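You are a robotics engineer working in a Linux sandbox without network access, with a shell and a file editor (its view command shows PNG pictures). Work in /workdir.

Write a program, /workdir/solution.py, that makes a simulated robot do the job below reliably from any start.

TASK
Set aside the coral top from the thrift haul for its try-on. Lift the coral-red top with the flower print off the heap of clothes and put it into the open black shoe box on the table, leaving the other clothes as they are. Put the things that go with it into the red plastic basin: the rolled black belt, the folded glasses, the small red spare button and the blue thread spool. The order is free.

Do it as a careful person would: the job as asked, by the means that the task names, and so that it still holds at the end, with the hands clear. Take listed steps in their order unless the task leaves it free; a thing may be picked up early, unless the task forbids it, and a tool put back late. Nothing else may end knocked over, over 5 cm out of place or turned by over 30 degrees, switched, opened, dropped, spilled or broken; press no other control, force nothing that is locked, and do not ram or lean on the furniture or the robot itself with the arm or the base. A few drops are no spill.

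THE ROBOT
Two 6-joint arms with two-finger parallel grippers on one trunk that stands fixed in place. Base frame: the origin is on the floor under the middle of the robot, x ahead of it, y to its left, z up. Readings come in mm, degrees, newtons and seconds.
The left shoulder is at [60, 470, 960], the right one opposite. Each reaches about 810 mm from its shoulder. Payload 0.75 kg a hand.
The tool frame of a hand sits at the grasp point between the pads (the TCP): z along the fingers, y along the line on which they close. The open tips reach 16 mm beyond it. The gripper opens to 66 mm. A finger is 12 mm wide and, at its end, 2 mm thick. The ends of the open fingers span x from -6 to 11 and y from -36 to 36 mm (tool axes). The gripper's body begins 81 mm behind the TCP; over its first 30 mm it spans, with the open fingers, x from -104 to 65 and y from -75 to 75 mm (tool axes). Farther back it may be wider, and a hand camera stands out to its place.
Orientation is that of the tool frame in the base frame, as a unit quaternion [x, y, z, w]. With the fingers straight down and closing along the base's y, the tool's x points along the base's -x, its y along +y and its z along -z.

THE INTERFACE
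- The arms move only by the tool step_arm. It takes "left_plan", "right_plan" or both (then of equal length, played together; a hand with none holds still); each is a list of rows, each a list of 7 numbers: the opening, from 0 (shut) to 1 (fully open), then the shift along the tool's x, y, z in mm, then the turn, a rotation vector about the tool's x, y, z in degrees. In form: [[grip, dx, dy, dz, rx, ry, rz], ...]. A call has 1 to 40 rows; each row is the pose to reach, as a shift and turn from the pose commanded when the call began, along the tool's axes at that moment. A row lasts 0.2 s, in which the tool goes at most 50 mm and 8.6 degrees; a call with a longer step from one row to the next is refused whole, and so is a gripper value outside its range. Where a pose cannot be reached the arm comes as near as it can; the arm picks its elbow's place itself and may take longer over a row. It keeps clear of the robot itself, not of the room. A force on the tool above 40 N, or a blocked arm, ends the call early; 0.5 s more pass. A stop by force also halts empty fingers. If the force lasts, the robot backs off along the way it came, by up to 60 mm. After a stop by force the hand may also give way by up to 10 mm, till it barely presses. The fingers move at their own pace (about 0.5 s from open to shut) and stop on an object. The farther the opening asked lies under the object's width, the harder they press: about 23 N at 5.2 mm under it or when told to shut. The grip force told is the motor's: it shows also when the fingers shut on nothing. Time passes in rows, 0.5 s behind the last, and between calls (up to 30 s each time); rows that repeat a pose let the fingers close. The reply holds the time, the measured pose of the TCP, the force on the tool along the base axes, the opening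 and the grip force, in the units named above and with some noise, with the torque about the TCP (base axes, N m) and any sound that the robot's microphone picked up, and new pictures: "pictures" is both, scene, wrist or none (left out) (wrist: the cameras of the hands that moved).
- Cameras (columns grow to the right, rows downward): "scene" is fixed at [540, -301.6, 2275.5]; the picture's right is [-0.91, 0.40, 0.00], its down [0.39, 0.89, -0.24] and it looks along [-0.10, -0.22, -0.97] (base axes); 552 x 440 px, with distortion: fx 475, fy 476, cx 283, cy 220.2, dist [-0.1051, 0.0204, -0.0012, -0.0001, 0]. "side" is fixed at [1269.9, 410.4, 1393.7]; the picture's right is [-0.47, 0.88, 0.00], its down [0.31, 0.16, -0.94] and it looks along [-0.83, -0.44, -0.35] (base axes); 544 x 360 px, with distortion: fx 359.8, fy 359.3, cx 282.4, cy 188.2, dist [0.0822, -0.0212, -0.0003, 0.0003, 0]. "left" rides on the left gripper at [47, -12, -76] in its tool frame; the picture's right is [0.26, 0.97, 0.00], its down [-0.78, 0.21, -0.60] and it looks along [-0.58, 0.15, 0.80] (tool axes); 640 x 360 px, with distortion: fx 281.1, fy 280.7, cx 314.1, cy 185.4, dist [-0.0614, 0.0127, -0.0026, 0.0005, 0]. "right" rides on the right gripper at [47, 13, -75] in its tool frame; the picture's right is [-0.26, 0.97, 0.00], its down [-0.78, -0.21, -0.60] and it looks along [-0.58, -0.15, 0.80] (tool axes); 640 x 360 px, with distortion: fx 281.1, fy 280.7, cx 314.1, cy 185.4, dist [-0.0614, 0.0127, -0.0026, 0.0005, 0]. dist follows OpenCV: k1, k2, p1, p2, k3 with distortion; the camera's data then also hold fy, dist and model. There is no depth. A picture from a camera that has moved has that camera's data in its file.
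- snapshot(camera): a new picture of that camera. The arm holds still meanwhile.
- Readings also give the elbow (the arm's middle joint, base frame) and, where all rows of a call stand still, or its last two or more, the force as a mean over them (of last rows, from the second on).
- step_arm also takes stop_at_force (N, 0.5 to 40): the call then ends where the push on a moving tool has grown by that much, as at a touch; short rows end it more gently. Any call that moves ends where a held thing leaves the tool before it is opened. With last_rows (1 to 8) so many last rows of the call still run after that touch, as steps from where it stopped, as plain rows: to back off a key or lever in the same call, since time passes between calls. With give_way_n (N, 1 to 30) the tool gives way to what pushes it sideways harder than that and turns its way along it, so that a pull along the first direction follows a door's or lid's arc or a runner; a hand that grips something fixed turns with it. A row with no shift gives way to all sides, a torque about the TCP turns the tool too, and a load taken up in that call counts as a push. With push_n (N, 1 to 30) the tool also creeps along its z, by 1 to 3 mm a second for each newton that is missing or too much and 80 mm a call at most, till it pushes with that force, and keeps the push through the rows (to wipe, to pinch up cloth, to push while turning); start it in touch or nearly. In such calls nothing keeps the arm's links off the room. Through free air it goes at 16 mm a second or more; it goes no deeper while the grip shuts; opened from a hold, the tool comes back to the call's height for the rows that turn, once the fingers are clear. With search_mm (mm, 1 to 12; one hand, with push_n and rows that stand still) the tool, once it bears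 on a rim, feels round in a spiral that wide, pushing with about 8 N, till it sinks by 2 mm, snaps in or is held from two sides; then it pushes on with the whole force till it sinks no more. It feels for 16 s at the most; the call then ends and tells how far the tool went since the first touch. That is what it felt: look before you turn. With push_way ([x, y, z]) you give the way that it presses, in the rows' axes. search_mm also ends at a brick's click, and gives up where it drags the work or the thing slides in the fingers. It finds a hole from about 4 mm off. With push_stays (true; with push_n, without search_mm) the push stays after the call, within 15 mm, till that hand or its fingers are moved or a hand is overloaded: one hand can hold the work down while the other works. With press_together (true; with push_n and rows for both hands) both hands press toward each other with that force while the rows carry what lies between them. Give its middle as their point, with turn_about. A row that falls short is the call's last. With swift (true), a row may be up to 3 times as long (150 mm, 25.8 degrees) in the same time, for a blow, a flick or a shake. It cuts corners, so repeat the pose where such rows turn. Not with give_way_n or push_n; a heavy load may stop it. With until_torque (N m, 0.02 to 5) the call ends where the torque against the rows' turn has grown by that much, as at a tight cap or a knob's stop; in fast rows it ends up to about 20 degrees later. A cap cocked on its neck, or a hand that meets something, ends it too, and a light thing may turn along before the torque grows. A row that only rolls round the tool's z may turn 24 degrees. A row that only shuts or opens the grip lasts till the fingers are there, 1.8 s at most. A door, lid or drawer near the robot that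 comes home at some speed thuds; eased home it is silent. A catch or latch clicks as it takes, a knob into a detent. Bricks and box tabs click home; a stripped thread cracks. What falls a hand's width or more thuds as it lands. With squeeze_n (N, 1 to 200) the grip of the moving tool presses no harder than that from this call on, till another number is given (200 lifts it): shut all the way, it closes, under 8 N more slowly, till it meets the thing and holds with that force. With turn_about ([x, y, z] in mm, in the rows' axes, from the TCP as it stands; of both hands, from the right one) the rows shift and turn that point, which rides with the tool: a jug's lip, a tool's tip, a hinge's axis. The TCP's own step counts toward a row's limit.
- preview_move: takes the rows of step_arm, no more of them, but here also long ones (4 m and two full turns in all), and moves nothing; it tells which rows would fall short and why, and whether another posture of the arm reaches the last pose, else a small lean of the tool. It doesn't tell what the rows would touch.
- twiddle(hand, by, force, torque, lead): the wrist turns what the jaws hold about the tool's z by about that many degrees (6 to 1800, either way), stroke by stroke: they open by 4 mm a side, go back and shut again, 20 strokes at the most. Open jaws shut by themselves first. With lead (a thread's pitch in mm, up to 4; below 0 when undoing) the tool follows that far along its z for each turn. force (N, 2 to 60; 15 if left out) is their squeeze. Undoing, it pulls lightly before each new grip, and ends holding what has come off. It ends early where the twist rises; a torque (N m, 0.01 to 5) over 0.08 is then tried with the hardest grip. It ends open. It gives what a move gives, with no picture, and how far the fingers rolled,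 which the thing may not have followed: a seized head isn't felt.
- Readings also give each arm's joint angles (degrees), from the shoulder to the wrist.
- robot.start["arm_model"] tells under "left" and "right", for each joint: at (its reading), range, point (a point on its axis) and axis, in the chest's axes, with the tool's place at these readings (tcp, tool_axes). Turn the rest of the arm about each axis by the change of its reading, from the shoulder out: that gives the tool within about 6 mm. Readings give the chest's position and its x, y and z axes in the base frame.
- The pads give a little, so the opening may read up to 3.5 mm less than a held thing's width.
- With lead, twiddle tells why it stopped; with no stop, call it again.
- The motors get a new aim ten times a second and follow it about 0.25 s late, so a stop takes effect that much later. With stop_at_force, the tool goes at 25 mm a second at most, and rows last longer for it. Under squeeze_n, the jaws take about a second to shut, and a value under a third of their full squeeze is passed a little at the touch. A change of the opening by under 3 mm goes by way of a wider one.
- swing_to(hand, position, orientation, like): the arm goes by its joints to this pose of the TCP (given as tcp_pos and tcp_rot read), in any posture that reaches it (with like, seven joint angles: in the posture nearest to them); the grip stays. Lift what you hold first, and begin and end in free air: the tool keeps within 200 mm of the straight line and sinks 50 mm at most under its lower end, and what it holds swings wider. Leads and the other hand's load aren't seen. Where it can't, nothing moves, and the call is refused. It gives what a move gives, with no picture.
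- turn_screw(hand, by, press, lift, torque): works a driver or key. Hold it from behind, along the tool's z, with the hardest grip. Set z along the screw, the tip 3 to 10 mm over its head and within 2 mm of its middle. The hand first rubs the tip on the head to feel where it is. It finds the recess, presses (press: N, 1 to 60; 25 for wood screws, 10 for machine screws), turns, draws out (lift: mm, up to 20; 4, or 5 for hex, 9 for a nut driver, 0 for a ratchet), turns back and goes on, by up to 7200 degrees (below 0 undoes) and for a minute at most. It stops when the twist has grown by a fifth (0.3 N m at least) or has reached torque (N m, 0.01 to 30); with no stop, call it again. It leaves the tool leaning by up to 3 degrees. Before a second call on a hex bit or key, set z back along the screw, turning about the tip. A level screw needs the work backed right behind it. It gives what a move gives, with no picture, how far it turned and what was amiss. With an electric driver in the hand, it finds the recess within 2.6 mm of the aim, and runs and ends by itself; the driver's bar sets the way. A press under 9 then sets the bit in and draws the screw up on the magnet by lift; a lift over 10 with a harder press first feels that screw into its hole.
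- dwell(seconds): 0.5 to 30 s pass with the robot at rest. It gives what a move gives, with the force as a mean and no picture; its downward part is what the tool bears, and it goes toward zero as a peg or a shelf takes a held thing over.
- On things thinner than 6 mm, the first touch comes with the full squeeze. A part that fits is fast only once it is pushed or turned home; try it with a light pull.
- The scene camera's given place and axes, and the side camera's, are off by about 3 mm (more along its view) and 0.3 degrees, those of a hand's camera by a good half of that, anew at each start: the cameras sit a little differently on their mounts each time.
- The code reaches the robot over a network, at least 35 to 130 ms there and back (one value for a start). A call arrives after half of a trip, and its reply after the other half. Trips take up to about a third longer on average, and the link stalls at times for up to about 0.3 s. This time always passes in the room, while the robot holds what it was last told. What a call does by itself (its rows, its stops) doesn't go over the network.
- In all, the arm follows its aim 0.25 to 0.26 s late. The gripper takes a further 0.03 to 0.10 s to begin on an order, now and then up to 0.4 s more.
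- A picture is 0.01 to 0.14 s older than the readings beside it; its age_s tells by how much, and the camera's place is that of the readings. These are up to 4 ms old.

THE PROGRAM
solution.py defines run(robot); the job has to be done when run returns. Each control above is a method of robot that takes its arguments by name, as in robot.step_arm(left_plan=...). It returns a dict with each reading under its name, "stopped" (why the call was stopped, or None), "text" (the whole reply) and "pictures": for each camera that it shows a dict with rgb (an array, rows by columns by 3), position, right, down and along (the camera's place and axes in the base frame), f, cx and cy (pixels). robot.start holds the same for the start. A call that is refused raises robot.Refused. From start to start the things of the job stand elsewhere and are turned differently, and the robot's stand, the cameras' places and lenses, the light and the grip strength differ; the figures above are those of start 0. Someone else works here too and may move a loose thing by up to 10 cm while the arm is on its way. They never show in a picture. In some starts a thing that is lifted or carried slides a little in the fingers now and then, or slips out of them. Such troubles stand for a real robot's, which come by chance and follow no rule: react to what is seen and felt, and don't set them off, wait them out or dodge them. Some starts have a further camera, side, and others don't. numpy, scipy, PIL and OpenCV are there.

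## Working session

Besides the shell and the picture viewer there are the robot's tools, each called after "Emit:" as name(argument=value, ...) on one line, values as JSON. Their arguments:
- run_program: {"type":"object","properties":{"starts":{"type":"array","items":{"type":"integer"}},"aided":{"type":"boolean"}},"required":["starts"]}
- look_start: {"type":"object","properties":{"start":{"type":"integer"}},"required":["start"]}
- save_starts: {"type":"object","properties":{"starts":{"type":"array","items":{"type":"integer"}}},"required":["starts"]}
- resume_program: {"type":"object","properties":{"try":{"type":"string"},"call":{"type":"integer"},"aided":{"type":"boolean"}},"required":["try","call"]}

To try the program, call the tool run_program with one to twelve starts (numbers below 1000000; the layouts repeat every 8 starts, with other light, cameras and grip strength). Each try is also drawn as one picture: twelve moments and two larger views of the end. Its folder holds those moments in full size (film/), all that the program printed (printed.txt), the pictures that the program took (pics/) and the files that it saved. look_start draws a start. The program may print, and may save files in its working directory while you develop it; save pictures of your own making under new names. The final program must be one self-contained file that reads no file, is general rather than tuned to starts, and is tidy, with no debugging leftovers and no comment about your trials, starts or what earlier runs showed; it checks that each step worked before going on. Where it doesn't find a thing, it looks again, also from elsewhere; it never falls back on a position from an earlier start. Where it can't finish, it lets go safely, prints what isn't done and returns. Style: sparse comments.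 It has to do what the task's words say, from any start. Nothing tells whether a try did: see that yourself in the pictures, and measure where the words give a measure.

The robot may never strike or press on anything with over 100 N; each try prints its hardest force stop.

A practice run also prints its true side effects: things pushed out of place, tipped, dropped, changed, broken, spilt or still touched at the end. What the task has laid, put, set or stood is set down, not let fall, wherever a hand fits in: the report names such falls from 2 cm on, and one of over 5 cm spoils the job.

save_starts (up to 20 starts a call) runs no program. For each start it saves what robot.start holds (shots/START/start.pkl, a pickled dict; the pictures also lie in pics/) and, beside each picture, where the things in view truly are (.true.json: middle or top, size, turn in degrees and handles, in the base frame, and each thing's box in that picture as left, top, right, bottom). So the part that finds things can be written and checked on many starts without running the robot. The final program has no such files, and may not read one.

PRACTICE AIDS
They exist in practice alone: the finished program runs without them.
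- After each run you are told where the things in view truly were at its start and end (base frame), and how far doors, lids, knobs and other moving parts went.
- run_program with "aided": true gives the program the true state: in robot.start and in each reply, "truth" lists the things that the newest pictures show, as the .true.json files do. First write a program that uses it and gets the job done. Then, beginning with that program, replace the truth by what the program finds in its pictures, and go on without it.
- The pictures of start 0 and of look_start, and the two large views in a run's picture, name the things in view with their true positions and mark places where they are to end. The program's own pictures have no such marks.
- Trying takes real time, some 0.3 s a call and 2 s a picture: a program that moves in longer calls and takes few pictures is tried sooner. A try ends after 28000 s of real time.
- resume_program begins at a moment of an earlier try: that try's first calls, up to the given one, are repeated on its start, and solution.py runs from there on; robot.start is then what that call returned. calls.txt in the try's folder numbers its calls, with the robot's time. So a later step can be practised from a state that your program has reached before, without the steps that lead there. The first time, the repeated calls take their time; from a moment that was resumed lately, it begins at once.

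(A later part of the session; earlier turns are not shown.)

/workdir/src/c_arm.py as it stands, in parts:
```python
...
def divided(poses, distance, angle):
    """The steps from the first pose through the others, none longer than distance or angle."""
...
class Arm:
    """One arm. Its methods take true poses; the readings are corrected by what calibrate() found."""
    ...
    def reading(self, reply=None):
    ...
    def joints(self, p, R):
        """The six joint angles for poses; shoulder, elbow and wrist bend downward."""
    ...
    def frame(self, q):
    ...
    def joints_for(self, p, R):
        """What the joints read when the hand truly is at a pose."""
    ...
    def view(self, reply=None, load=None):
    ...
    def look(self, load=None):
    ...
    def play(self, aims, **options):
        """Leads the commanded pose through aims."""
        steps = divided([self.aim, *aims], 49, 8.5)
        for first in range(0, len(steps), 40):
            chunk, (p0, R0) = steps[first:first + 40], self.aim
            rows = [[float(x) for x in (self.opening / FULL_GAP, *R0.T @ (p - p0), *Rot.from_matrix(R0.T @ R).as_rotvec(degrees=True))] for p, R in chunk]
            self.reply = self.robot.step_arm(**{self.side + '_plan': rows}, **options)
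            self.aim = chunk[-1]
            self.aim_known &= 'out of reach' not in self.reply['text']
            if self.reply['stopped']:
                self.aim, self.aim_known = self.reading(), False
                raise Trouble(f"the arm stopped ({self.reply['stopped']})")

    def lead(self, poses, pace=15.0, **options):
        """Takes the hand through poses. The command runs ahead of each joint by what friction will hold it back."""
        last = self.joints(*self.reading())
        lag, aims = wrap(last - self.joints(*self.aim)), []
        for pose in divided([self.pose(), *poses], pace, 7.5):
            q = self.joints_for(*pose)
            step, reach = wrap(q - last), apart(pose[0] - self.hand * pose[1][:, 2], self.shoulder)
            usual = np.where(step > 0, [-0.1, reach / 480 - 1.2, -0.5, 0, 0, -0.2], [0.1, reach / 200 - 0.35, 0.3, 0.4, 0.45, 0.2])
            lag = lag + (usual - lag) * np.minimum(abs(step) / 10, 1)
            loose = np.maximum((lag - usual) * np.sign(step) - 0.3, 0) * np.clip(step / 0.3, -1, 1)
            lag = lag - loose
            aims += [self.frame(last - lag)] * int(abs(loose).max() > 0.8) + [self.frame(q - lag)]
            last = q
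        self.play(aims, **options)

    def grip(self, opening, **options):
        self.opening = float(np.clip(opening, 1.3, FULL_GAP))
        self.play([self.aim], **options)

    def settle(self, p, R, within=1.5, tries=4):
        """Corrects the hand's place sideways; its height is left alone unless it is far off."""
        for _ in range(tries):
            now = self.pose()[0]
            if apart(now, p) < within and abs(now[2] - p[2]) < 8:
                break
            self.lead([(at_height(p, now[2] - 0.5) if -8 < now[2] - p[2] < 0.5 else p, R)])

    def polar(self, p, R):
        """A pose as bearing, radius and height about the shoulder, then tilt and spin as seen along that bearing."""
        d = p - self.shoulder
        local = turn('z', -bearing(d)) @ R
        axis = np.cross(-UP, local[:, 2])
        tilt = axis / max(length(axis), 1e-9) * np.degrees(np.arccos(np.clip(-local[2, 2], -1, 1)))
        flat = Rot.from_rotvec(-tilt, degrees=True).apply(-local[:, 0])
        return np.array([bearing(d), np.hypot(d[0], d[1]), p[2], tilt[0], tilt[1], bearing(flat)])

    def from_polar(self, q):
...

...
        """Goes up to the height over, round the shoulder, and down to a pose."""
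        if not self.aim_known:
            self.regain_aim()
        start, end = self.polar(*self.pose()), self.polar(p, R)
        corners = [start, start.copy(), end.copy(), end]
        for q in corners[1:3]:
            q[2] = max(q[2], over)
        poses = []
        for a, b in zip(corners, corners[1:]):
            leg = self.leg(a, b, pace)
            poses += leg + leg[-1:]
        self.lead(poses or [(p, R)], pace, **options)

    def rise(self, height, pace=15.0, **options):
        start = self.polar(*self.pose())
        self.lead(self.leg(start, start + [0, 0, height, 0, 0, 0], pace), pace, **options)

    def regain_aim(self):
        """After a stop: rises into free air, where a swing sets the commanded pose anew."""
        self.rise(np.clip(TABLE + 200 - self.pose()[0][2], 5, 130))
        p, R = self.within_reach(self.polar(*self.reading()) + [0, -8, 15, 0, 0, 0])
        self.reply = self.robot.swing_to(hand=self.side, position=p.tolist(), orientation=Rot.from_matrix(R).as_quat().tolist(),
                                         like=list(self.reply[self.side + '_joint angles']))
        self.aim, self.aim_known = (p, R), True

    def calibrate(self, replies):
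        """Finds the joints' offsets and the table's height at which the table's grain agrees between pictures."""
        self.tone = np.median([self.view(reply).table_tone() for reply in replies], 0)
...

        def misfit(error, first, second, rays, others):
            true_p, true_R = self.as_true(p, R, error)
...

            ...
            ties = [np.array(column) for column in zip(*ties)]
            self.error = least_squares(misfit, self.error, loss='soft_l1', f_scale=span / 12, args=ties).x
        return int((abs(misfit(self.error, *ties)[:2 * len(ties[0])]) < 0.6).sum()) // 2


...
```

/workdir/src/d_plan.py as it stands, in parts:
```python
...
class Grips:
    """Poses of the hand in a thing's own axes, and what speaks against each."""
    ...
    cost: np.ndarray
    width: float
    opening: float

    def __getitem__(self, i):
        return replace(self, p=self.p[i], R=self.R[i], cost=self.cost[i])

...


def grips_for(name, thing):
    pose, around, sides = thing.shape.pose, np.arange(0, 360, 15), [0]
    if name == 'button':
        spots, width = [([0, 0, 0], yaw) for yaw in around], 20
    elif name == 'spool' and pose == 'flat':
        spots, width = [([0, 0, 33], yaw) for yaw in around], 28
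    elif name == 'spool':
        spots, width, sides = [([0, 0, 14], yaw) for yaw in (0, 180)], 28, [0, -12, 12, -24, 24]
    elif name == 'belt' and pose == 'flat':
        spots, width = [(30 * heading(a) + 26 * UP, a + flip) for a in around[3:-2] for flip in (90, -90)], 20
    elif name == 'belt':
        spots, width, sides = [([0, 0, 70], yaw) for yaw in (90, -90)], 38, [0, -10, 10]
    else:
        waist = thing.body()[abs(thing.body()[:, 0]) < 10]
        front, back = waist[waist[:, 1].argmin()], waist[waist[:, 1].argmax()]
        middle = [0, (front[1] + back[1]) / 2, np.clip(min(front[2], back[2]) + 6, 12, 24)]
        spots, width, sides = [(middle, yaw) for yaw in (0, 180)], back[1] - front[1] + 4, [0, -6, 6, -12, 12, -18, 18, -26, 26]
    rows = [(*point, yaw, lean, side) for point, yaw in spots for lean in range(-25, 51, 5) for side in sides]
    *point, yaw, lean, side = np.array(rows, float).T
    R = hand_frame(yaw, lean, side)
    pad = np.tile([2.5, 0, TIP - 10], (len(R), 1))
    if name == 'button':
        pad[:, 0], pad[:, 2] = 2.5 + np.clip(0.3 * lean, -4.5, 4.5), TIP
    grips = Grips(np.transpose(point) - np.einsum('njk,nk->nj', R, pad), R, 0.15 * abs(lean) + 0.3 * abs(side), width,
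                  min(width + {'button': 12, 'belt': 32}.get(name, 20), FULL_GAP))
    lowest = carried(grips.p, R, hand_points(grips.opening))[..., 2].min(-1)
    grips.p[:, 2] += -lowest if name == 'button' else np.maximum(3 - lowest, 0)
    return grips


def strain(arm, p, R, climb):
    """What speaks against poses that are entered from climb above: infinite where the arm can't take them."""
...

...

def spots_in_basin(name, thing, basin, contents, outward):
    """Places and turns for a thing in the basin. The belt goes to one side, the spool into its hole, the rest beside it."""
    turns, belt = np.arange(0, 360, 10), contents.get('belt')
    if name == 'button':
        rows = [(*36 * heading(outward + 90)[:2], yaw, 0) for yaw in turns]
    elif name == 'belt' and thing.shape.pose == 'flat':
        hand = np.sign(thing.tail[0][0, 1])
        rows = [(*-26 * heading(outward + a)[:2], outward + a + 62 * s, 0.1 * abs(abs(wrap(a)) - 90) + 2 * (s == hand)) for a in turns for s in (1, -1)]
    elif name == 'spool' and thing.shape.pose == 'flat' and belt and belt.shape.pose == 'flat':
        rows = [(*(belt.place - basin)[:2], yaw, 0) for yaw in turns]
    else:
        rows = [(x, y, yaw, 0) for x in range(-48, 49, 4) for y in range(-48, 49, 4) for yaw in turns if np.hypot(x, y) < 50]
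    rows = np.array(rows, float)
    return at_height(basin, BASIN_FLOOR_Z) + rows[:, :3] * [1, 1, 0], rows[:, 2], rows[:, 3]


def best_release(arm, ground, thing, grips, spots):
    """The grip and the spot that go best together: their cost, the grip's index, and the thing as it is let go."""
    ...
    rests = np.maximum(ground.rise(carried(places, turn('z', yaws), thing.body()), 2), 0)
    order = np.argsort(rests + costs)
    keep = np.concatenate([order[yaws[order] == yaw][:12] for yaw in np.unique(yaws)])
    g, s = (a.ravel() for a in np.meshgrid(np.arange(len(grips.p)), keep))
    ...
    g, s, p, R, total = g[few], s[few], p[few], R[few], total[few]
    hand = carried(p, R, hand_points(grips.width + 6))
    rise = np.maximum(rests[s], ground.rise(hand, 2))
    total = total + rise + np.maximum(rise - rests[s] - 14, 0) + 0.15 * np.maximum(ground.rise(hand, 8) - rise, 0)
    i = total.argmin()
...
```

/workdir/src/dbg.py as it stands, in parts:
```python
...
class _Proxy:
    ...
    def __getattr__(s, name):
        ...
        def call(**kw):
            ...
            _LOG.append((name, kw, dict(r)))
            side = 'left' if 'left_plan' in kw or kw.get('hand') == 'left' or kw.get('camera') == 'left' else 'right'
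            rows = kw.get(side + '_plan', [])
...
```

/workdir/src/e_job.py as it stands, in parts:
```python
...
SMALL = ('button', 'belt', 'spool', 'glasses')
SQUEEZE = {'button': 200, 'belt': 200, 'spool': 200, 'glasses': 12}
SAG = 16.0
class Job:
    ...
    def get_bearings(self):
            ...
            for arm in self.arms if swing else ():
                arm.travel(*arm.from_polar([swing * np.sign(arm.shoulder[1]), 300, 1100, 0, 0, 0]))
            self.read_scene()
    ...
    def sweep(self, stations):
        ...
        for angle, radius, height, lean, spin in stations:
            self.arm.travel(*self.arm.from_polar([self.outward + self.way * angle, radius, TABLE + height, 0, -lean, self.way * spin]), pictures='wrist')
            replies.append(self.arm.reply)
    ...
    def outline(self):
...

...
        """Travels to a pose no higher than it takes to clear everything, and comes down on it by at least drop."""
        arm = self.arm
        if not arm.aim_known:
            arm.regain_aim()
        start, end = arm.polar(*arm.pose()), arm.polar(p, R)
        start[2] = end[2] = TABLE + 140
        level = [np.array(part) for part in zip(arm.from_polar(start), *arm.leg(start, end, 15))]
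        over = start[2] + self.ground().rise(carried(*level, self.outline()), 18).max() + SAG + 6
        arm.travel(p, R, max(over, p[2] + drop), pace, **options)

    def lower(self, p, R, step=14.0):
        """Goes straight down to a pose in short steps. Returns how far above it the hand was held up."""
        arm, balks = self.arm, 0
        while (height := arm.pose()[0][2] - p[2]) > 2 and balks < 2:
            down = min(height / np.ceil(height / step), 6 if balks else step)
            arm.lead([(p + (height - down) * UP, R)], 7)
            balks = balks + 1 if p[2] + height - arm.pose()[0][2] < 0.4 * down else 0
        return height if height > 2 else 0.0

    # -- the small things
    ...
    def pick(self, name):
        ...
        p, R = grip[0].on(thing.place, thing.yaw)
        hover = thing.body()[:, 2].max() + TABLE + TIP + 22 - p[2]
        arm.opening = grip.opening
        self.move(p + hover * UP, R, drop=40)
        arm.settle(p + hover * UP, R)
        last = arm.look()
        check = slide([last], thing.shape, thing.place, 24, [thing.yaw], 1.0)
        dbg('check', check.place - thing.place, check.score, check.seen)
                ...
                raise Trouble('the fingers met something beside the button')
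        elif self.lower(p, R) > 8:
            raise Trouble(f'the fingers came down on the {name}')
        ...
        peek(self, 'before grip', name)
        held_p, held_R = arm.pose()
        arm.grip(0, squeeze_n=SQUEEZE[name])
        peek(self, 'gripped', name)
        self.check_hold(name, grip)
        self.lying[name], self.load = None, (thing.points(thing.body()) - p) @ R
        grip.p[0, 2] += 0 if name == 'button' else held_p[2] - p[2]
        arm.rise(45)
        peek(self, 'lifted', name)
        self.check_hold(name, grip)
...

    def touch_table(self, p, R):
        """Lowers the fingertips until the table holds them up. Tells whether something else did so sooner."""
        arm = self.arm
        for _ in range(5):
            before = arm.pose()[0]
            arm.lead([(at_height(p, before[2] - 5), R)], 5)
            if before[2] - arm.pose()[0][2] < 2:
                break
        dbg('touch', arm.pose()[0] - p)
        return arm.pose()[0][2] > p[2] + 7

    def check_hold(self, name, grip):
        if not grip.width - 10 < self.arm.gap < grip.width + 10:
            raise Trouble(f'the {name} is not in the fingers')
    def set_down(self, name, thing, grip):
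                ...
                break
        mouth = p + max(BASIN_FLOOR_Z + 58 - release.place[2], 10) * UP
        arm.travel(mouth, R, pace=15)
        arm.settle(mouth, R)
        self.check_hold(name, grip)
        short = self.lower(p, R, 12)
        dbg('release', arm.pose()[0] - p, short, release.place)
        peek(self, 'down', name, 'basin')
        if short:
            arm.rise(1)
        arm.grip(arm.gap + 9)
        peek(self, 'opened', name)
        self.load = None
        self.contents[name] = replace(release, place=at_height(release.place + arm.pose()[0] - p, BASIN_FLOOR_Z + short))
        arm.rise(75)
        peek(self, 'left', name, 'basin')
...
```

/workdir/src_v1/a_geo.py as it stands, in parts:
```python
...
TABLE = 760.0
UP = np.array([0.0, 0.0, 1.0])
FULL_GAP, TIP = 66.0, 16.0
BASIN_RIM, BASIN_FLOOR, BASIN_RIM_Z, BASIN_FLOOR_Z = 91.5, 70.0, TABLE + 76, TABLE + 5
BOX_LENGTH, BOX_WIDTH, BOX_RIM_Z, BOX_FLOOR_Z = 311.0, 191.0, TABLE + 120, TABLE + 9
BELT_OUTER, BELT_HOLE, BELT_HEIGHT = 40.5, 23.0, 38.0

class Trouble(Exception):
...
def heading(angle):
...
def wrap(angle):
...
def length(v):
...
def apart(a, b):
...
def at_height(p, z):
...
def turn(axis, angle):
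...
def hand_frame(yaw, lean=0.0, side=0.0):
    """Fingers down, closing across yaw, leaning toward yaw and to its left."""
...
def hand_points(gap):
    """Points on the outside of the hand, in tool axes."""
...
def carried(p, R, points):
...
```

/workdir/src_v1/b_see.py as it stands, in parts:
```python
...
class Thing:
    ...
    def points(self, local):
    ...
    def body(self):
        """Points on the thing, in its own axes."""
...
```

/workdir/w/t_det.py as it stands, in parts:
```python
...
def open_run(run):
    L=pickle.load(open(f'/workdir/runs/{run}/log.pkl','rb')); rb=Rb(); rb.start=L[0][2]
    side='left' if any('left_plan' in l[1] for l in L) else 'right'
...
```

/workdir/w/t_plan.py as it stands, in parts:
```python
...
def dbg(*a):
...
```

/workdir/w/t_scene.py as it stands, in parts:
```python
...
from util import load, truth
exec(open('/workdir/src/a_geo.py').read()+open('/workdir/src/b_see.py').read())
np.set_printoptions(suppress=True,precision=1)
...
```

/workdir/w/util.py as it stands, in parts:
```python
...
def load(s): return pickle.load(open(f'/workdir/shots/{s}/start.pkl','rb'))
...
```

```bash
cd /workdir && python3 - <<'E'
s=open('src/c_arm.py').read()
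a=s.index('    def lead(self'); b=s.index('    def polar(self, p, R):')
s=s[:a]+'''    def lead(self, poses, pace=15.0, **options):
        """Takes the hand through poses. The command runs ahead of each joint by what friction will hold it back."""
        last = self.joints(*self.reading())
        lag, aims = wrap(last - self.joints(*self.aim)), []
        for p, R in divided([self.pose(), *poses], pace, 7.5):
            q, reach = self.joints_for(p, R), apart(p - 0.7 * self.hand * R[:, 2], self.shoulder)
            step = wrap(q - last)
            rising, falling = np.array([[-0.1, reach / 400 - 1.3, -0.5, 0, 0, -0.2], [0.1, reach / 150 - 0.9, 0.3, 0.4, 0.45, 0.2]])
            gain = np.where(step > 0, rising, falling) - lag
            reverses = (lag - (rising + falling) / 2) * step > 0
            change = np.where(reverses, gain * 0.85 * (abs(step) > 0.15), gain * np.minimum(abs(step) / 15, 1))
            lag = lag + change
            aims += [self.frame(last - lag)] * int(abs(change).max() > 0.8) + [self.frame(q - lag)]
            last = q
        self.play(aims, **options)

    def grip(self, opening, **options):
        """Sets the fingers; a jolt that stops them on the way is followed by a second try."""
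        self.opening = float(np.clip(opening, 1.3, FULL_GAP))
        try:
            self.play([self.aim], **options)
        except Trouble:
            self.play([self.aim], **options)

'''+s[b:]
s=s.replace("self.aim, self.aim_known = self.reading(), False\n                raise Trouble(f\"the arm stopped ({self.reply['stopped']})\")",
"self.aim, self.aim_known = self.reading(), 'now the measured one' in self.reply['text']\n                raise Trouble(self.reply['stopped'])")
s=s.replace('"""After a stop: rises into free air, where a swing sets the commanded pose anew."""','"""Rises into free air, where a swing sets the commanded pose anew."""')
s=s.replace('''    def travel(self, p, R, over=0.0, pace=42.0, **options):
        """Goes up to the height over, round the shoulder, and down to a pose."""
        if not self.aim_known:
            self.regain_aim()
        start, end = self.polar(*self.pose()), self.polar(p, R)
        corners = [start, start.copy(), end.copy(), end]
        for q in corners[1:3]:
            q[2] = max(q[2], over)
        poses = []
        for a, b in zip(corners, corners[1:]):
            leg = self.leg(a, b, pace)
            poses += leg + leg[-1:]
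        self.lead(poses or [(p, R)], pace, **options)

    def rise(self, height, pace=15.0, **options):
        start = self.polar(*self.pose())
        self.lead(self.leg(start, start + [0, 0, height, 0, 0, 0], pace), pace, **options)
''','''    def travel(self, stations, pace=42.0, **options):
        """Goes round the shoulder through polar stations, with a short halt at each."""
        poses = []
        for a, b in zip([self.polar(*self.pose()), *stations], stations):
            leg = self.leg(np.array(a, float), np.array(b, float), pace)
            poses += leg + leg[-1:]
        self.lead(poses[:-1] or [self.pose()], pace, **options)

    def rise(self, height, pace=15.0, **options):
        self.travel([self.polar(*self.pose()) + [0, 0, height, 0, 0, 0]], pace, **options)
''')
open('src/c_arm.py','w').write(s)

s=open('src/a_geo.py').read()
s=s.replace("40.5, 23.0, 38.0","40.5, 15.0, 38.0")
open('src/a_geo.py','w').write(s)

s=open('src/d_plan.py').read()
s=s.replace('''    width: float
    opening: float
''','''    width: float
    opening: float
    parting: float
''')
a=s.index('def grips_for'); b=s.index('def strain')
s=s[:a]+'''def grips_for(name, thing):
    """The ways to take a thing; with its width, and the openings for taking it and for letting go."""
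    pose, around, sides = thing.shape.pose, np.arange(0, 360, 15), [0]
    if name == 'button':
        spots, gaps, sides = [([0, 0, 0], yaw) for yaw in np.arange(0, 360, 10)], (21, 33, 29), [0, -4, 4]
    elif name == 'spool' and pose == 'flat':
        spots, gaps = [([0, 0, 33], yaw) for yaw in around], (25, 48, 35)
    elif name == 'spool':
        spots, gaps, sides = [([0, 0, 14], yaw) for yaw in (0, 180)], (25, 48, 35), [0, -12, 12, -24, 24]
    elif name == 'belt' and pose == 'flat':
        spots, gaps = [(29 * heading(a) + 29 * UP, a + flip) for a in around[3:-2] for flip in (90, -90)], (33, 52, 44)
    elif name == 'belt':
        spots, gaps, sides = [([0, 0, 70], yaw) for yaw in (90, -90)], (38, 62, 50), [0, -10, 10]
    else:
        spots, gaps, sides = [([0, 0, 19], yaw) for yaw in (0, 180)], (42, 66, 62), [0, -6, 6, -12, 12, -18, 18, -26, 26]
    rows = [(*point, yaw, lean, side) for point, yaw in spots for lean in range(-25, 51, 5) for side in sides]
    *point, yaw, lean, side = np.array(rows, float).T
    R = hand_frame(yaw, lean, side)
    pad = np.tile([2.5, 0, TIP - 10], (len(R), 1))
    if name == 'button':
        pad[:, 0], pad[:, 2] = 2.5 + np.clip(0.3 * lean, -4.5, 4.5), TIP
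    cost = 0.15 * abs(lean) + 0.3 * abs(side) if name != 'button' else 0.3 * abs(lean) + 1.5 * abs(side)
    grips = Grips(np.transpose(point) - np.einsum('njk,nk->nj', R, pad), R, cost, *gaps)
    lowest = carried(grips.p, R, hand_points(grips.opening))[..., 2].min(-1)
    grips.p[:, 2] += -lowest if name == 'button' else np.maximum(5 - lowest, 0)
    return grips


'''+s[b:]
a=s.index('def spots_in_basin'); b=s.index('def best_release')
s=s[:a]+'''def spots_in_basin(name, thing, basin, contents, outward):
    """Places and turns for a thing in the basin. The belt goes to one side, the glasses onto it, the rest beside it."""
    turns, belt = np.arange(0, 360, 10), contents.get('belt')
    if name == 'belt' and thing.shape.pose == 'flat':
        rows = [(*-22 * heading(outward + a)[:2], outward + a + 55 * s, 0.1 * abs(abs(wrap(a)) - 90)) for a in turns for s in (1, -1)]
    elif name == 'glasses' and belt and belt.shape.pose == 'flat':
        rows = [(*share * (belt.place - basin)[:2], yaw, 10 * (1 - share)) for share in (1, 0.7) for yaw in turns]
    else:
        rows = [(x, y, yaw, 0.05 * abs(np.hypot(x, y) - 40)) for x in range(-48, 49, 4) for y in range(-48, 49, 4) for yaw in turns if np.hypot(x, y) < 50]
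    rows = np.array(rows, float)
    return at_height(basin, BASIN_FLOOR_Z) + rows[:, :3] * [1, 1, 0], rows[:, 2], rows[:, 3]


'''+s[b:]
s=s.replace("hand_points(grips.width + 6))","hand_points(grips.parting))")
s=s.replace('''    order = np.argsort(rests + costs)
''','''    costs = costs + sum(0.1 * np.maximum(ground.rise(carried(places, turn('z', yaws), thing.body()), margin) - rests, 0) for margin in (6, 10))
    order = np.argsort(rests + costs)
''')
s=s.replace("0.15 * np.maximum(ground.rise(hand, 8) - rise, 0)","sum(0.15 * np.maximum(ground.rise(hand, margin) - rise, 0) for margin in (6, 10))")
open('src/d_plan.py','w').write(s)

s=open('src/e_job.py').read()
s=s.replace("SQUEEZE = {'button': 200, 'belt': 200, 'spool': 200, 'glasses': 12}","SQUEEZE = {'button': 14, 'belt': 200, 'spool': 20, 'glasses': 12}")
s=s.replace("arm.travel(*arm.from_polar([swing * np.sign(arm.shoulder[1]), 300, 1100, 0, 0, 0]))","arm.travel([[swing * np.sign(arm.shoulder[1]), 300, 1100, 0, 0, 0]])")
s=s.replace("self.arm.travel(*self.arm.from_polar([self.outward + self.way * angle, radius, TABLE + height, 0, -lean, self.way * spin]), pictures='wrist')","self.arm.travel([[self.outward + self.way * angle, radius, TABLE + height, 0, -lean, self.way * spin]], pictures='wrist')")
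a=s.index('    def move(self'); b=s.index('    def lower(self')
s=s[:a]+'''    def move(self, p, R, drop=0.0, pace=42.0, **options):
        """Travels to a pose by the way that need go least high, and comes down on it by at least drop."""
        arm, ground = self.arm, self.ground()
        if not arm.aim_known:
            arm.regain_aim()
        start, end = arm.polar(*arm.pose()), arm.polar(p, R)
        first, last, ways = start.copy(), end.copy(), []
        first[2] = last[2] = TABLE + 140
        for detour, between in ((0, []), (8, [np.r_[first[0], last[1:]]]), (8, [np.r_[last[0], first[1:]]])):
            way = [first, *between, last]
            poses = [arm.from_polar(first)] + [pose for a, b in zip(way, way[1:]) for pose in arm.leg(a, b, 15)]
            over = first[2] + ground.rise(carried(*map(np.array, zip(*poses)), self.outline()), 18).max() + SAG + 6
            ways.append((max(over, end[2] + drop) + detour, detour, way))
        cost, detour, way = min(ways, key=lambda way: way[0])
        way = np.array(way)
        way[:, 2] = cost - detour
        way[0, 2] = max(way[0, 2], start[2])
        arm.travel([*way, end], pace, **options)

'''+s[b:]
s=s.replace("def lower(self, p, R, step=14.0)","def lower(self, p, R, step=12.0)")
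s=s.replace("TABLE + TIP + 22 - p[2]","TABLE + TIP + 30 - p[2]").replace("        arm.settle(p + hover * UP, R)\n        last = arm.look()\n","        last = arm.view()\n").replace("self.move(p + hover * UP, R, drop=40)","self.move(p + hover * UP, R, drop=40, pictures='wrist')")
s=s.replace('''        held_p, held_R = arm.pose()
''','''        miss = arm.pose()[0] - p
''')
s=s.replace('''        grip.p[0, 2] += 0 if name == 'button' else held_p[2] - p[2]
''','''        grip.p[0] += (miss - R[:, 1] * (miss @ R[:, 1])) @ turn('z', thing.yaw)
        if name == 'belt' and thing.shape.pose == 'flat':
            grip.p[0, :2] *= (BELT_OUTER - arm.gap / 2) / length(grip.p[0, :2])
''')
s=s.replace("        self.lying[name], self.load = None, (thing.points(thing.body()) - p) @ R\n","")
s=s.replace("        arm.rise(45)\n","        self.lying[name], self.load = None, (thing.body() - grip.p[0]) @ grip.R[0]\n        arm.rise(45)\n")
a=s.index('    def touch_table(self'); b=s.index('    def check_hold')
s=s[:a]+'''    def touch_table(self, p, R):
        """Lowers the fingertips until the table holds them up. Tells whether something else did so sooner."""
        arm, owed = self.arm, 0.0
        for _ in range(8):
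            before = arm.pose()[0][2]
            arm.lead([(at_height(p, before - 3), R)])
            owed = max(owed + 2.5 - (before - arm.pose()[0][2]), 0)
            if owed > (2 if arm.pose()[0][2] < p[2] + 1 else 5):
                break
        dbg('touch', arm.pose()[0] - p)
        return arm.pose()[0][2] > p[2] + 7

'''+s[b:]
s=s.replace("if not grip.width - 10 < self.arm.gap < grip.width + 10:","if not 0.55 * grip.width < self.arm.gap < min(1.4 * grip.width, grip.opening - 4):")
s=s.replace('''        arm.travel(mouth, R, pace=15)
        arm.settle(mouth, R)
''','''        arm.lead([(mouth, R)])
''')
s=s.replace("max(BASIN_FLOOR_Z + 58 - release.place[2], 10)","max(BASIN_FLOOR_Z + 66 - release.place[2], 24)")
s=s.replace("self.lower(p, R, 12)","self.lower(p, R)")
s=s.replace("        if short:\n            arm.rise(1)\n        arm.grip(arm.gap + 9)\n","        arm.grip(max(grip.parting, arm.gap + 8))\n")
s=s.replace("arm.rise(75)","arm.rise(75, 10)")
open('src/e_job.py','w').write(s)
E
grep -n "travel(\|settle" src/e_job.py; cat w/t_plan.py
```

```text
43:                arm.travel([[swing * np.sign(arm.shoulder[1]), 300, 1100, 0, 0, 0]])
57:            self.arm.travel([[self.outward + self.way * angle, radius, TABLE + height, 0, -lean, self.way * spin]], pictures='wrist')
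201:        arm.travel([*way, end], pace, **options)
import sys,time; sys.path.insert(0,'/workdir/w')
from util import load, truth
exec(''.join(open('/workdir/src/'+f).read() for f in('a_geo.py','b_see.py','c_arm.py','d_plan.py','e_job.py')))
np.set_printoptions(suppress=True,precision=0,linewidth=200)
def dbg(*a):
    if a[0]=='choose': print(*[round(float(x),1) if isinstance(x,float) else x for x in a[1:]])
class Rb:
    def snapshot(s,camera): return s.start
NAMES=dict(button='button',spool='thread spool',belt='rolled belt',glasses='folded glasses')
ims=[]
for s in map(int,sys.argv[1:]):
    rb=Rb(); rb.start=load(s); T=truth(s); j=Job(rb); j.get_bearings(); print('start',s,j.arm.side,j.way,[(c.mean(0)-j.basin.place,len(c)*9) for c in j.fruit]); t0=time.time()
    for n,k in NAMES.items():
        t=T[k]; c=np.array(t['centre'])-(20*heading(t['yaw']) if n=='belt' else 0)
        j.lying[n]=Thing(SHAPES[n][0],at_height(c,TABLE),t['yaw'],tail=SHAPES['buckle'][0].wires if n=='belt' else ())
    for n in SMALL:
        th=j.lying[n]
        try: g=j.choose(n,th)
        except Trouble as e: print(e); continue
        j.lying[n]=None
        _,_,rel=best_release(j.arm,j.ground(),th,g,spots_in_basin(n,th,j.basin.place,j.contents,j.outward)); j.contents[n]=replace(rel,place=at_height(rel.place,BASIN_FLOOR_Z))
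    print(f'{time.time()-t0:.1f}s')
    G=j.ground(); c=((j.basin.place[:2]-G.origin)/2).astype(int); ims.append(cv2.resize(np.clip((G.maps[0][c[1]-80:c[1]+80,c[0]-80:c[0]+80]-760)*2,0,255).astype(np.uint8),None,fx=2,fy=2))
cv2.imwrite('/workdir/w/a.png',np.hstack(ims))
```

```bash
cd /workdir && sed -i 's/(20\*heading/(16.5*heading/' w/t_plan.py && python3 w/t_plan.py 0 1 2 3 4 5 6 7 | sed 's/  */ /g; s/\[ /[/g'
```

```text
start 0 right 1.0 [(array([122., -223., 140.]), 26487)]
button pick 17.1 [-17. 626. 778. -27. -13. -64.] total 17.1 release [40. 0. 5.] [-27. 612. 783. 18. -24. 37.]
belt pick 2.0 [9. 537. 794. 7. 7. -47.] total 4.4 release [-14. -17. 5.] [-29. 592. 799. -7. -7. 135.]
spool pick 3.1 [-10. 625. 799. 3. -15. 13.] total 3.8 release [28. 36. 5.] [-24. 588. 804. 11. -10. 49.]
glasses pick 1.5 [-6. 486. 785. 4. -3. 58.] total 39.5 release [-14. -17. 43.] [-31. 577. 828. 0. -5. 1.]
1.5s
start 1 left 1.0 [(array([240., -67., 140.]), 21447)]
button pick 0.1 [25. 412. 776. 0. -0. 25.] total 1.0 release [0. 40. 5.] [4. 565. 781. 0. -0. -104.]
belt pick 0.3 [35. 457. 795. 0. -0. 39.] total 1.9 release [-0. -22. 5.] [0. 572. 800. 0. -0. -11.]
spool pick 5.5 [22. 671. 799. 4. -35. 7.] total 10.0 release [32. 36. 5.] [3. 596. 804. 28. -22. 52.]
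glasses pick 3.7 [15. 354. 788. -12. 3. -15.] total 41.7 release [-0. -22. 43.] [-2. 567. 831. -12. -0. 2.]
1.5s
start 2 left 1.0 [(array([245., -73., 140.]), 27630)]
button pick 0.1 [16. 505. 776. 0. -0. -15.] total 0.1 release [0. 40. 5.] [0. 518. 781. 0. -0. 90.]
belt pick 0.0 [38. 432. 795. 0. -0. 2.] total 1.5 release [-2. -22. 5.] [-4. 532. 800. 0. -0. -20.]
spool pick 0.1 [14. 551. 799. 0. -0. 22.] total 1.3 release [36. 32. 5.] [-1. 556. 804. 0. -0. 46.]
glasses pick 5.4 [8. 295. 791. -18. 3. -8.] total 43.4 release [-2. -22. 43.] [-7. 523. 834. -18. 4. -13.]
1.6s
start 3 left 1.0 [(array([226., 116., 140.]), 28404)]
button pick 9.6 [14. 494. 778. -21. -21. -44.] total 12.4 release [40. 0. 5.] [14. 677. 783. -7. -29. -14.]
belt pick 2.4 [37. 442. 795. -5. -14. -19.] total 11.5 release [-9. 20. 9.] [15. 619. 804. -10. -12. -40.]
spool pick 5.6 [33. 651. 799. -9. -34. -15.] total 21.2 release [12. -44. 16.] [11. 642. 816. -29. -20. -56.]
glasses pick 4.5 [24. 348. 785. 20. -0. 90.] total 43.1 release [-9. 20. 43.] [17. 637. 828. 1. -20. 3.]
1.5s
start 4 left 1.0 [(array([247., -68., 140.]), 22041)]
button pick 0.0 [19. 503. 776. 0. -0. 3.] total 0.8 release [0. -40. 5.] [-3. 572. 781. 0. -0. 93.]
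belt pick 0.2 [35. 441. 795. 0. -0. 29.] total 1.3 release [0. -22. 5.] [1. 571. 800. 0. -0. 4.]
spool pick 3.1 [22. 627. 799. -1. -20. -2.] total 3.3 release [4. 44. 5.] [5. 577. 804. 18. -8. 65.]
glasses pick 3.7 [15. 354. 788. -12. 3. -15.] total 41.7 release [0. -22. 43.] [-1. 574. 831. -12. -2. 11.]
1.5s
start 5 right 1.0 [(array([123., -222., 140.]), 25281)]
button pick 10.4 [-17. 485. 778. -30. -2. -86.] total 10.4 release [0. -40. 5.] [-31. 595. 783. -26. -16. -59.]
belt pick 2.4 [9. 614. 795. 6. -14. 23.] total 3.9 release [-10. -19. 5.] [-28. 599. 800. -11. -10. -50.]
spool pick 1.1 [-10. 590. 799. -0. -5. -5.] total 1.3 release [4. 44. 5.] [-24. 561. 804. 5. -0. 89.]
glasses pick 1.0 [2. 405. 785. 3. -4. 30.] total 39.0 release [-10. -19. 43.] [-30. 579. 828. -1. -5. -10.]
1.5s
start 6 left 1.0 [(array([258., -72., 140.]), 19890)]
button pick 5.9 [14. 540. 778. -15. -1. -85.] total 5.9 release [32. 24. 5.] [4. 600. 783. 9. -12. 36.]
belt pick 0.0 [37. 551. 795. 0. -0. -5.] total 1.4 release [1. -22. 5.] [2. 570. 800. 0. -0. -6.]
spool pick 1.5 [27. 602. 799. -1. -10. -4.] total 2.1 release [-12. 44. 5.] [6. 556. 804. 9. -4. 69.]
glasses pick 6.7 [15. 347. 788. -11. 4. -17.] total 44.7 release [1. -22. 43.] [-1. 568. 831. -12. -2. 11.]
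1.5s
start 7 right 1.0 [(array([123., -220., 140.]), 30465)]
button pick 12.4 [-16. 618. 778. -26. -14. -61.] total 12.4 release [40. 0. 5.] [-27. 611. 783. 18. -24. 37.]
belt pick 0.0 [2. 505. 795. 0. -0. -11.] total 1.3 release [10. 19. 5.] [-29. 570. 800. 0. -0. -19.]
spool pick 1.9 [-5. 607. 799. -2. -10. -9.] total 2.9 release [-36. -28. 5.] [-33. 560. 804. -10. 3. -107.]
glasses pick 8.8 [-8. 408. 796. -24. 11. -37.] total 46.8 release [10. 19. 43.] [-26. 579. 839. -25. -7. 5.]
1.5s
```

```bash
cd /workdir && ./build.sh a_geo.py b_see.py c_arm.py d_plan.py e_job.py dbg.py
```

```text
built
```

Emit:
run_program(starts=[0,3], aided=true)

```text
start 0: the program ran to its end; ended at 288 s after 200 calls; force stops 0; side effects: none; picture: runs/014_start0/film.png
truly, at the start (base frame, mm): rolled belt middle [618.0, -369.0, 779.0], turned -38.0 degrees; red plastic basin middle [573.0, -743.0, 798.0], turned -135.0 degrees; folded glasses middle [542.0, -523.0, 781.0], turned -128.0 degrees; button middle [659.0, -653.0, 762.0], turned 99.0 degrees; thread spool middle [674.0, -583.0, 781.0], turned -72.0 degrees; coral print fleece top middle [44.0, -1079.0, 850.0], its own corners (two of the hem, then the upper outer ends) [[209.0, -1053.0, 842.0], [213.0, -1072.0, 830.0], [159.0, -1101.0, 851.0], [155.0, -1085.0, 853.0]], the middle of its top edge [48.0, -1196.0, 816.0], 33% lying open; shoe box middle [334.0, -714.0, 820.0], turned -136.0 degrees
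truly, at the end (base frame, mm): rolled belt middle [589.0, -734.0, 783.0], turned -73.0 degrees; red plastic basin middle [572.0, -741.0, 798.0], turned -136.0 degrees; folded glasses middle [577.0, -729.0, 821.0], turned 151.0 degrees; button middle [670.0, -695.0, 762.0], turned 107.0 degrees; thread spool middle [550.0, -780.0, 785.0], turned -163.0 degrees; coral print fleece top middle [44.0, -1079.0, 850.0], its own corners (two of the hem, then the upper outer ends) [[209.0, -1053.0, 842.0], [213.0, -1072.0, 830.0], [159.0, -1101.0, 851.0], [155.0, -1085.0, 853.0]], the middle of its top edge [48.0, -1196.0, 816.0], 33% lying open; shoe box middle [334.0, -713.0, 820.0], turned -136.0 degrees; plastic yellow quince middle [669.0, -900.0, 871.0], turned -120.0 degrees; plastic green guava middle [622.0, -954.0, 870.0], turned -141.0 degrees; plastic orange middle [699.0, -959.0, 928.0], turned -144.0 degrees; plastic lime middle [738.0, -914.0, 869.0], turned -142.0 degrees; plastic green apple middle [693.0, -972.0, 858.0], turned -136.0 degrees; plastic red apple middle [637.0, -1024.0, 873.0], turned -129.0 degrees; glass fruit dish middle [693.0, -976.0, 825.0], turned -135.0 degrees; plastic mango middle [818.0, -924.0, 903.0], turned -113.0 degrees; plastic peach middle [765.0, -995.0, 871.0], turned -145.0 degrees
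button: the button is not in the fingers
button: the button is nowhere to be seen
button: the button is nowhere to be seen

start 3: the program ran to its end; ended at 230 s after 154 calls; force stops 1, the hardest at 40 N; side effects: none; picture: runs/014_start3/film.png
truly, at the start (base frame, mm): rolled belt middle [418.0, 770.0, 779.0], turned 33.0 degrees; red plastic basin middle [672.0, 644.0, 798.0], turned -45.0 degrees; folded glasses middle [378.0, 612.0, 781.0], turned -66.0 degrees; button middle [540.0, 591.0, 762.0], turned 20.0 degrees; thread spool middle [610.0, 820.0, 781.0], turned 63.0 degrees; coral print fleece top middle [1008.0, 114.0, 850.0], its own corners (two of the hem, then the upper outer ends) [[982.0, 280.0, 842.0], [1001.0, 283.0, 830.0], [1030.0, 230.0, 851.0], [1015.0, 226.0, 853.0]], the middle of its top edge [1125.0, 119.0, 816.0], 33% lying open; shoe box middle [643.0, 405.0, 820.0], turned -46.0 degrees
truly, at the end (base frame, mm): rolled belt middle [693.0, 660.0, 783.0], turned -23.0 degrees; red plastic basin middle [681.0, 644.0, 798.0], turned -46.0 degrees; folded glasses middle [680.0, 653.0, 821.0], turned -153.0 degrees; button middle [540.0, 591.0, 762.0], turned 20.0 degrees; thread spool middle [693.0, 596.0, 785.0], turned -49.0 degrees; coral print fleece top middle [1008.0, 114.0, 850.0], its own corners (two of the hem, then the upper outer ends) [[982.0, 280.0, 842.0], [1001.0, 283.0, 830.0], [1030.0, 230.0, 850.0], [1015.0, 226.0, 853.0]], the middle of its top edge [1125.0, 119.0, 816.0], 33% lying open; shoe box middle [641.0, 406.0, 822.0], turned -45.0 degrees; plastic yellow quince middle [829.0, 739.0, 871.0], turned -30.0 degrees; plastic green guava middle [883.0, 693.0, 870.0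], turned -51.0 degrees; plastic lime middle [843.0, 809.0, 869.0], turned -52.0 degrees; plastic orange middle [889.0, 770.0, 928.0], turned -54.0 degrees; plastic green apple middle [902.0, 764.0, 858.0], turned -46.0 degrees; glass fruit dish middle [905.0, 764.0, 825.0], turned -45.0 degrees; plastic mango middle [853.0, 889.0, 903.0], turned -23.0 degrees; plastic red apple middle [953.0, 708.0, 873.0], turned -39.0 degrees; plastic peach middle [924.0, 836.0, 871.0], turned -55.0 degrees
button: the fingers met something beside the button
button: the fingers met something beside the button
button: the fingers met something beside the button
belt: the fingers came down on the belt
```

```bash
cd /workdir && f() { grep -v "snap " runs/$1/out.txt | sed -n "/$2/,\$p" | cut -c1-150 | sed 's/  */ /g' | head -$3; }; grep -h "^cal" runs/014_start*/out.txt; f 014_start0 'inspect button' 22; echo; f 014_start3 'inspect button' 14; echo;  f 014_start3 'inspect belt' 40; grep -h PEEK runs/014_start0/out.txt | cut -c1-150 | sed 's/  */ /g' | tail -18
```

```text
cal 627 [ 0.  -0.1 -1.   0.9  0.3  0.3]
cal 400 [-1.1  2.2  1.1  0.3  5.   8.2]
inspect button [ 658.8 -654.8 760. ] 0 flat 0.6444856 2.0
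choose button pick 29.070154366139732 [-17. 625.1 779.2 -27.4 -12.8 -71.9] total 29.070154366139732 release [ 0. -40. 5.] [-31.5 596.3 784.2 -26.3
 #16 n15 t50 p=658,-653,810 miss=0.2,0.4,0.3 lag=-0,0,0 F=8,-2,4 g=32.9/0 
check [0. 0.5 0. ] 0.64839303 1.0
 #17 n2 t51 p=656,-653,794 miss=-1.5,0.1,-4.3 lag=-3,0,-5 F=-31,4,4 g=32.9/0 
 #18 n2 t52 p=659,-652,789 miss=1.0,0.3,1.8 lag=-2,1,-3 F=-22,2,5 g=32.9/0 
 #19 n1 t53 p=659,-652,787 miss=1.7,0.4,1.1 lag=-0,1,-2 F=-18,2,5 g=32.9/0 
 #20 n1 t54 p=660,-652,787 miss=2.2,0.3,2.6 lag=2,1,1 F=10,-2,4 g=32.9/0 
 #21 n1 t54 p=657,-653,782 miss=-0.3,-0.4,-1.7 lag=1,1,-1 F=4,-2,3 g=32.9/0 
 #22 n2 t55 p=659,-651,782 miss=1.3,1.3,2.9 lag=-2,1,-3 F=-34,4,4 g=32.9/0 
 #23 n1 t56 p=659,-651,780 miss=1.1,1.3,1.5 lag=1,2,1 F=-10,2,6 g=32.9/0 
 #24 n1 t57 p=659,-651,780 miss=1.5,1.5,2.7 lag=2,4,3 F=-5,2,8 g=33.4/1 
touch [1.5 1.5 0.9]
at grip [1.5 1.5 0.9]
 PEEK before grip button:[659, -653, 762] y99.0 t0 z[760.0, 764.0]
 #26 n1 t60 p=658,-652,779 miss= lag=1,3,2 F=-11,2,7 g=1.6/2 
 PEEK gripped button:[670, -695, 762] y107.0 t0 z[760.0, 764.0]
button: the button is not in the fingers
 #28 n1 t61 p=660,-651,780 miss= lag=3,4,3 F=33,-4,-0 g=13.6/0 
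 #29 n9 t64 p=661,-652,893 miss=1.1,-1.0,3.4 lag=-1,3,-28 F=4,-1,-6 g=13.8/0 
 #30 n15 t67 p=586,-610,913 miss=2.7,0.1,8.2 lag=2,1,-18 F=27,-7,1 g=65.5/0 
 #31 n3 t68 p=583,-652,909 miss=-1.1,0.7,3.7 lag=-2,3,-1 F=-27,10,-3 g=65.5/0 

inspect button [541. 588. 760.] 0 flat 0.75565016 2.0
choose button pick 9.564799550386297 [ 14. 494. 778.1 -20.8 -21.6 -44. ] total 12.709833298097202 release [40. 0. 5.] [ 14.4 683.8 783.1 -7.5 -29
 #16 n14 t46 p=541,588,813 miss=2.1,-1.5,3.5 lag=3,-2,5 F=4,3,5 g=33.1/0 
check [-2.7 4.3 0. ] 0.7290081 0.9874468
 #17 n2 t47 p=539,590,803 miss=0.0,0.4,-1.6 lag=4,-2,3 F=2,1,6 g=33.1/0 
 #18 n2 t48 p=538,590,795 miss=-1.0,-0.0,0.5 lag=3,-1,4 F=4,1,4 g=33.1/0 
 #19 n2 t49 p=537,589,787 miss=-1.9,-0.6,0.9 lag=1,-2,5 F=-9,-2,10 g=32.8/0 
 #20 n1 t50 p=538,590,787 miss=-0.4,0.3,2.7 lag=-3,-3,5 F=-21,-6,15 g=32.0/0 
 #21 n1 t50 p=539,591,786 miss=0.7,1.0,2.7 lag=-2,-2,8 F=-22,-5,19 g=31.7/0 
 #22 n1 t51 p=540,591,786 miss=0.9,1.2,2.8 lag=-1,-0,11 F=-26,-5,21 g=31.7/0 
touch [0.9 1.2 8.1]
button: the fingers met something beside the button
 #23 n1 t52 p=539,589,787 miss= lag=-1,-2,11 F=4,2,-2 g=41.4/0 STOP stopped in row 1 (left hand): the force on the tool passed its limit at 40 N (th
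 #24 n1 t53 p=541,591,787 miss= lag=1,1,0 F=2,2,1 g=43.6/0 

inspect belt [406.6 757.1 760. ] 0 flat 0.5931683 1.8251965
buckle [(np.int64(33), np.float32(0.1758312), np.float32(2.0)), (np.int64(33), np.float32(0.13027595), np.float32(2.0))]
choose belt pick 2.3805400392033773 [ 36.1 441.2 795.4 -4.7 -14.3 -18.1] total 8.522636748471507 release [-5.7 21.3 5.1] [ 15.5 625.4 800.5 -11.6 -
 #50 n8 t98 p=418,730,850 miss=1.7,-0.0,6.4 lag=2,1,8 F=3,2,6 g=51.8/0 
check [-3.1 -1.2 0. ] 0.62687826 0.67679435
 #51 n2 t99 p=416,731,839 miss=1.5,1.1,-0.1 lag=3,1,7 F=2,1,5 g=51.8/0 
 #52 n2 t100 p=416,732,829 miss=1.3,2.6,0.9 lag=3,2,7 F=2,4,6 g=51.8/0 
 #53 n3 t101 p=418,731,820 miss=2.9,2.0,1.8 lag=2,3,7 F=1,2,7 g=51.8/0 
 #54 n2 t102 p=418,732,819 miss=2.6,2.2,7.5 lag=5,5,15 F=-5,-2,15 g=51.8/0 
 #55 n1 t103 p=417,732,819 miss=2.5,2.4,5.8 lag=7,7,20 F=-8,-5,17 g=51.8/0 
belt: the fingers came down on the belt
 #56 n1 t104 p=419,730,819 miss= lag=9,5,20 F=-9,-8,17 g=63.7/0 
 #57 n6 t105 p=416,729,889 miss=-3.2,-0.6,-1.2 lag=-4,-3,-13 F=-2,-2,-10 g=64.1/0 
 #58 n8 t108 p=328,717,905 miss=0.0,-0.8,-0.5 lag=2,-0,-6 F=10,10,-4 g=64.1/0 
 #59 n5 t109 p=394,723,907 miss=-6.0,-2.2,2.2 lag=-4,-2,2 F=-11,-9,-2 g=64.1/0 
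inspect belt [406.5 759.6 760. ] 0 flat 0.5965547 1.7487922
buckle [(np.int64(39), np.float32(0.1824898), np.float32(2.0)), (np.int64(33), np.float32(0.122597925), np.float32(2.0))]
choose belt pick 2.526502071153693 [ 36.3 445.5 795.4 -3.2 -14.7 -12.3] total 8.668598780421824 release [-5.7 21.3 5.1] [ 15.5 625.4 800.5 -11.6 -9
 #60 n7 t112 p=420,732,850 miss=0.8,-1.1,5.7 lag=1,-1,7 F=2,2,5 g=51.8/0 
check [-2.8 0.3 0. ] 0.5952228 0.68443483
 #61 n2 t113 p=417,731,835 miss=-1.0,-2.3,-3.5 lag=0,-3,3 F=-11,-10,1 g=51.8/0 
 #62 n3 t114 p=421,737,828 miss=2.8,3.6,3.1 lag=-0,-2,4 F=-7,-7,4 g=51.8/0 
 #63 n3 t116 p=419,734,818 miss=1.2,0.6,0.3 lag=4,3,8 F=2,2,6 g=51.8/0 
 #64 n3 t117 p=418,734,805 miss=-0.2,0.2,-1.2 lag=2,1,6 F=-5,-3,4 g=51.8/0 
 #65 n2 t118 p=420,734,798 miss=2.2,0.5,2.2 lag=2,1,7 F=-5,-4,8 g=51.8/0 
 #66 n1 t118 p=420,735,797 miss=2.7,1.8,1.7 lag=4,3,9 F=2,2,10 g=51.8/0 
at grip [2.7 1.8 1.7]
 PEEK before grip belt:[420, 776, 779] y35.0 t1 z[759.0, 799.0]
 #68 n1 t120 p=420,736,797 miss= lag=4,3,8 F=-1,-1,9 g=35.3/32 
 PEEK gripped belt:[423, 770, 779] y33.0 t1 z[759.0, 798.0]
 #70 n5 t121 p=417,733,839 miss=-3.3,-2.4,-2.8 lag=-5,-4,-15 F=-1,-1,-11 g=34.6/30 
 PEEK lifted belt:[420, 768, 822] y31.0 t3 z[800.0, 844.0]
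 #72 n16 t125 p=667,639,898 miss=-1.3,1.3,0.9 lag=-3,3,-3 F=-30,-11,-5 g=34.2/29 
basin still [1.9 4.3 0. ] 0.5320281 0.60125345
 #75 n3 t127 p=668,639,865 miss=-0.2,1.3,-2.7 lag=-1,5,3 F=10,3,4 g=34.2/28 
 #76 n2 t128 p=669,639,855 miss=0.7,1.1,0.0 lag=-1,5,3 F=-15,-5,1 g=34.2/28 
 #77 n2 t129 p=667,637,839 miss=-1.1,-1.6,-5.7 lag=-2,4,-4 F=8,4,1 g=34.2/29 
 #78 n2 t130 p=671,637,834 miss=2.9,-1.5,6.8 lag=1,2,3 F=8,3,3 g=34.2/28 
 #79 n2 t131 p=668,637,824 miss=0.1,-1.4,0.3 lag=1,1,4 F=-8,-3,2 g=34.2/29 
 #80 n2 t132 p=669,640,814 miss=1.0,1.4,-0.1 lag=-0,1,3 F=-6,-2,3 g=34.2/28 
 PEEK before grip belt:[618, -369, 779] y-38.0 t1 z[759.0, 798.0]
 PEEK gripped belt:[617, -373, 779] y-40.0 t1 z[759.0, 799.0]
 PEEK lifted belt:[617, -373, 820] y-40.0 t0 z[801.0, 840.0]
 PEEK down belt:[589, -737, 783] y-70.0 t1 z[763.0, 803.0] basin:[573, -743, 798] y-135.0 t0 z[760.0, 836.0]
 PEEK opened belt:[590, -735, 783] y-72.0 t1 z[763.0, 802.0]
 PEEK left belt:[590, -735, 783] y-72.0 t1 z[763.0, 802.0] basin:[573, -743, 798] y-135.0 t0 z[760.0, 836.0]
 PEEK before grip spool:[674, -583, 781] y-72.0 t0 z[760.0, 803.0]
 PEEK gripped spool:[674, -582, 782] y-72.0 t0 z[760.0, 803.0]
 PEEK lifted spool:[673, -582, 826] y-72.0 t0 z[805.0, 848.0]
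 PEEK down spool:[551, -782, 790] y-162.0 t0 z[769.0, 812.0] basin:[573, -743, 798] y-135.0 t0 z[760.0, 836.0]
 PEEK opened spool:[551, -781, 785] y-162.0 t0 z[764.0, 807.0]
 PEEK left spool:[551, -781, 785] y-162.0 t0 z[764.0, 807.0] basin:[573, -743, 798] y-135.0 t0 z[760.0, 836.0]
 PEEK before grip glasses:[542, -523, 781] y-128.0 t0 z[760.0, 801.0]
 PEEK gripped glasses:[540, -522, 781] y-128.0 t0 z[760.0, 801.0]
 PEEK lifted glasses:[537, -521, 822] y-127.0 t7 z[798.0, 846.0]
 PEEK down glasses:[580, -724, 824] y151.0 t12 z[799.0, 850.0] basin:[572, -741, 798] y-136.0 t0 z[760.0, 836.0]
 PEEK opened glasses:[578, -729, 821] y151.0 t1 z[800.0, 842.0]
 PEEK left glasses:[577, -729, 821] y151.0 t1 z[800.0, 842.0] basin:[572, -741, 798] y-136.0 t0 z[760.0, 836.0]
```

```bash
cd /workdir && cat > w/t_cal2.py <<'E'
import sys,pickle,time
exec(''.join(open('/workdir/src/'+f).read() for f in('a_geo.py','b_see.py'))+open('/workdir/src/c_arm.py').read().replace("args=ties).x\n","args=ties).x; print('   ',span,len(ties[0]),self.error,int((abs(misfit(self.error, *ties)[:2 * len(ties[0])]) < 0.6).sum()) // 2)\n"))
np.set_printoptions(suppress=True,precision=1,linewidth=200)
for run in sys.argv[1:]:
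    L=pickle.load(open(f'/workdir/runs/{run}/log.pkl','rb'))
    R=[(kw,r) for n,kw,r in L if n=='step_arm' and kw.get('pictures')=='wrist'][:9]
    side='left' if 'left_plan' in R[0][0] else 'right'
    class Rb: start=L[0][2]
    a=Arm(Rb,side); t=time.time(); print(run); a.calibrate([r for _,r in R]); print(f'{time.time()-t:.0f}s')
E
python3 w/t_cal2.py 013_start3 014_start3 014_start0
```

```text
013_start3
    20 1941 [ 0.3 -0.   1.6  1.8  3.8 -0.9] 1261
    10 2675 [ 0.2 -0.1  1.7  1.9  3.8 -1.2] 1930
    4 2620 [ 0.3 -0.2  1.7  2.   3.8 -1.3] 1892
4s
014_start3
    20 1864 [-0.5  2.2  1.1  0.1  4.9  6.5] 343
    10 2756 [-1.   2.4  1.1  0.   5.   8.6] 491
    4 1669 [-1.1  2.2  1.1  0.3  5.   8.2] 400
4s
014_start0
    20 1036 [-0.1 -0.1 -1.   1.   0.3  0.7] 587
    10 1097 [ 0.  -0.3 -1.   1.1  0.3  0.3] 664
    4 1007 [ 0.  -0.1 -1.   0.9  0.3  0.3] 627
3s
```

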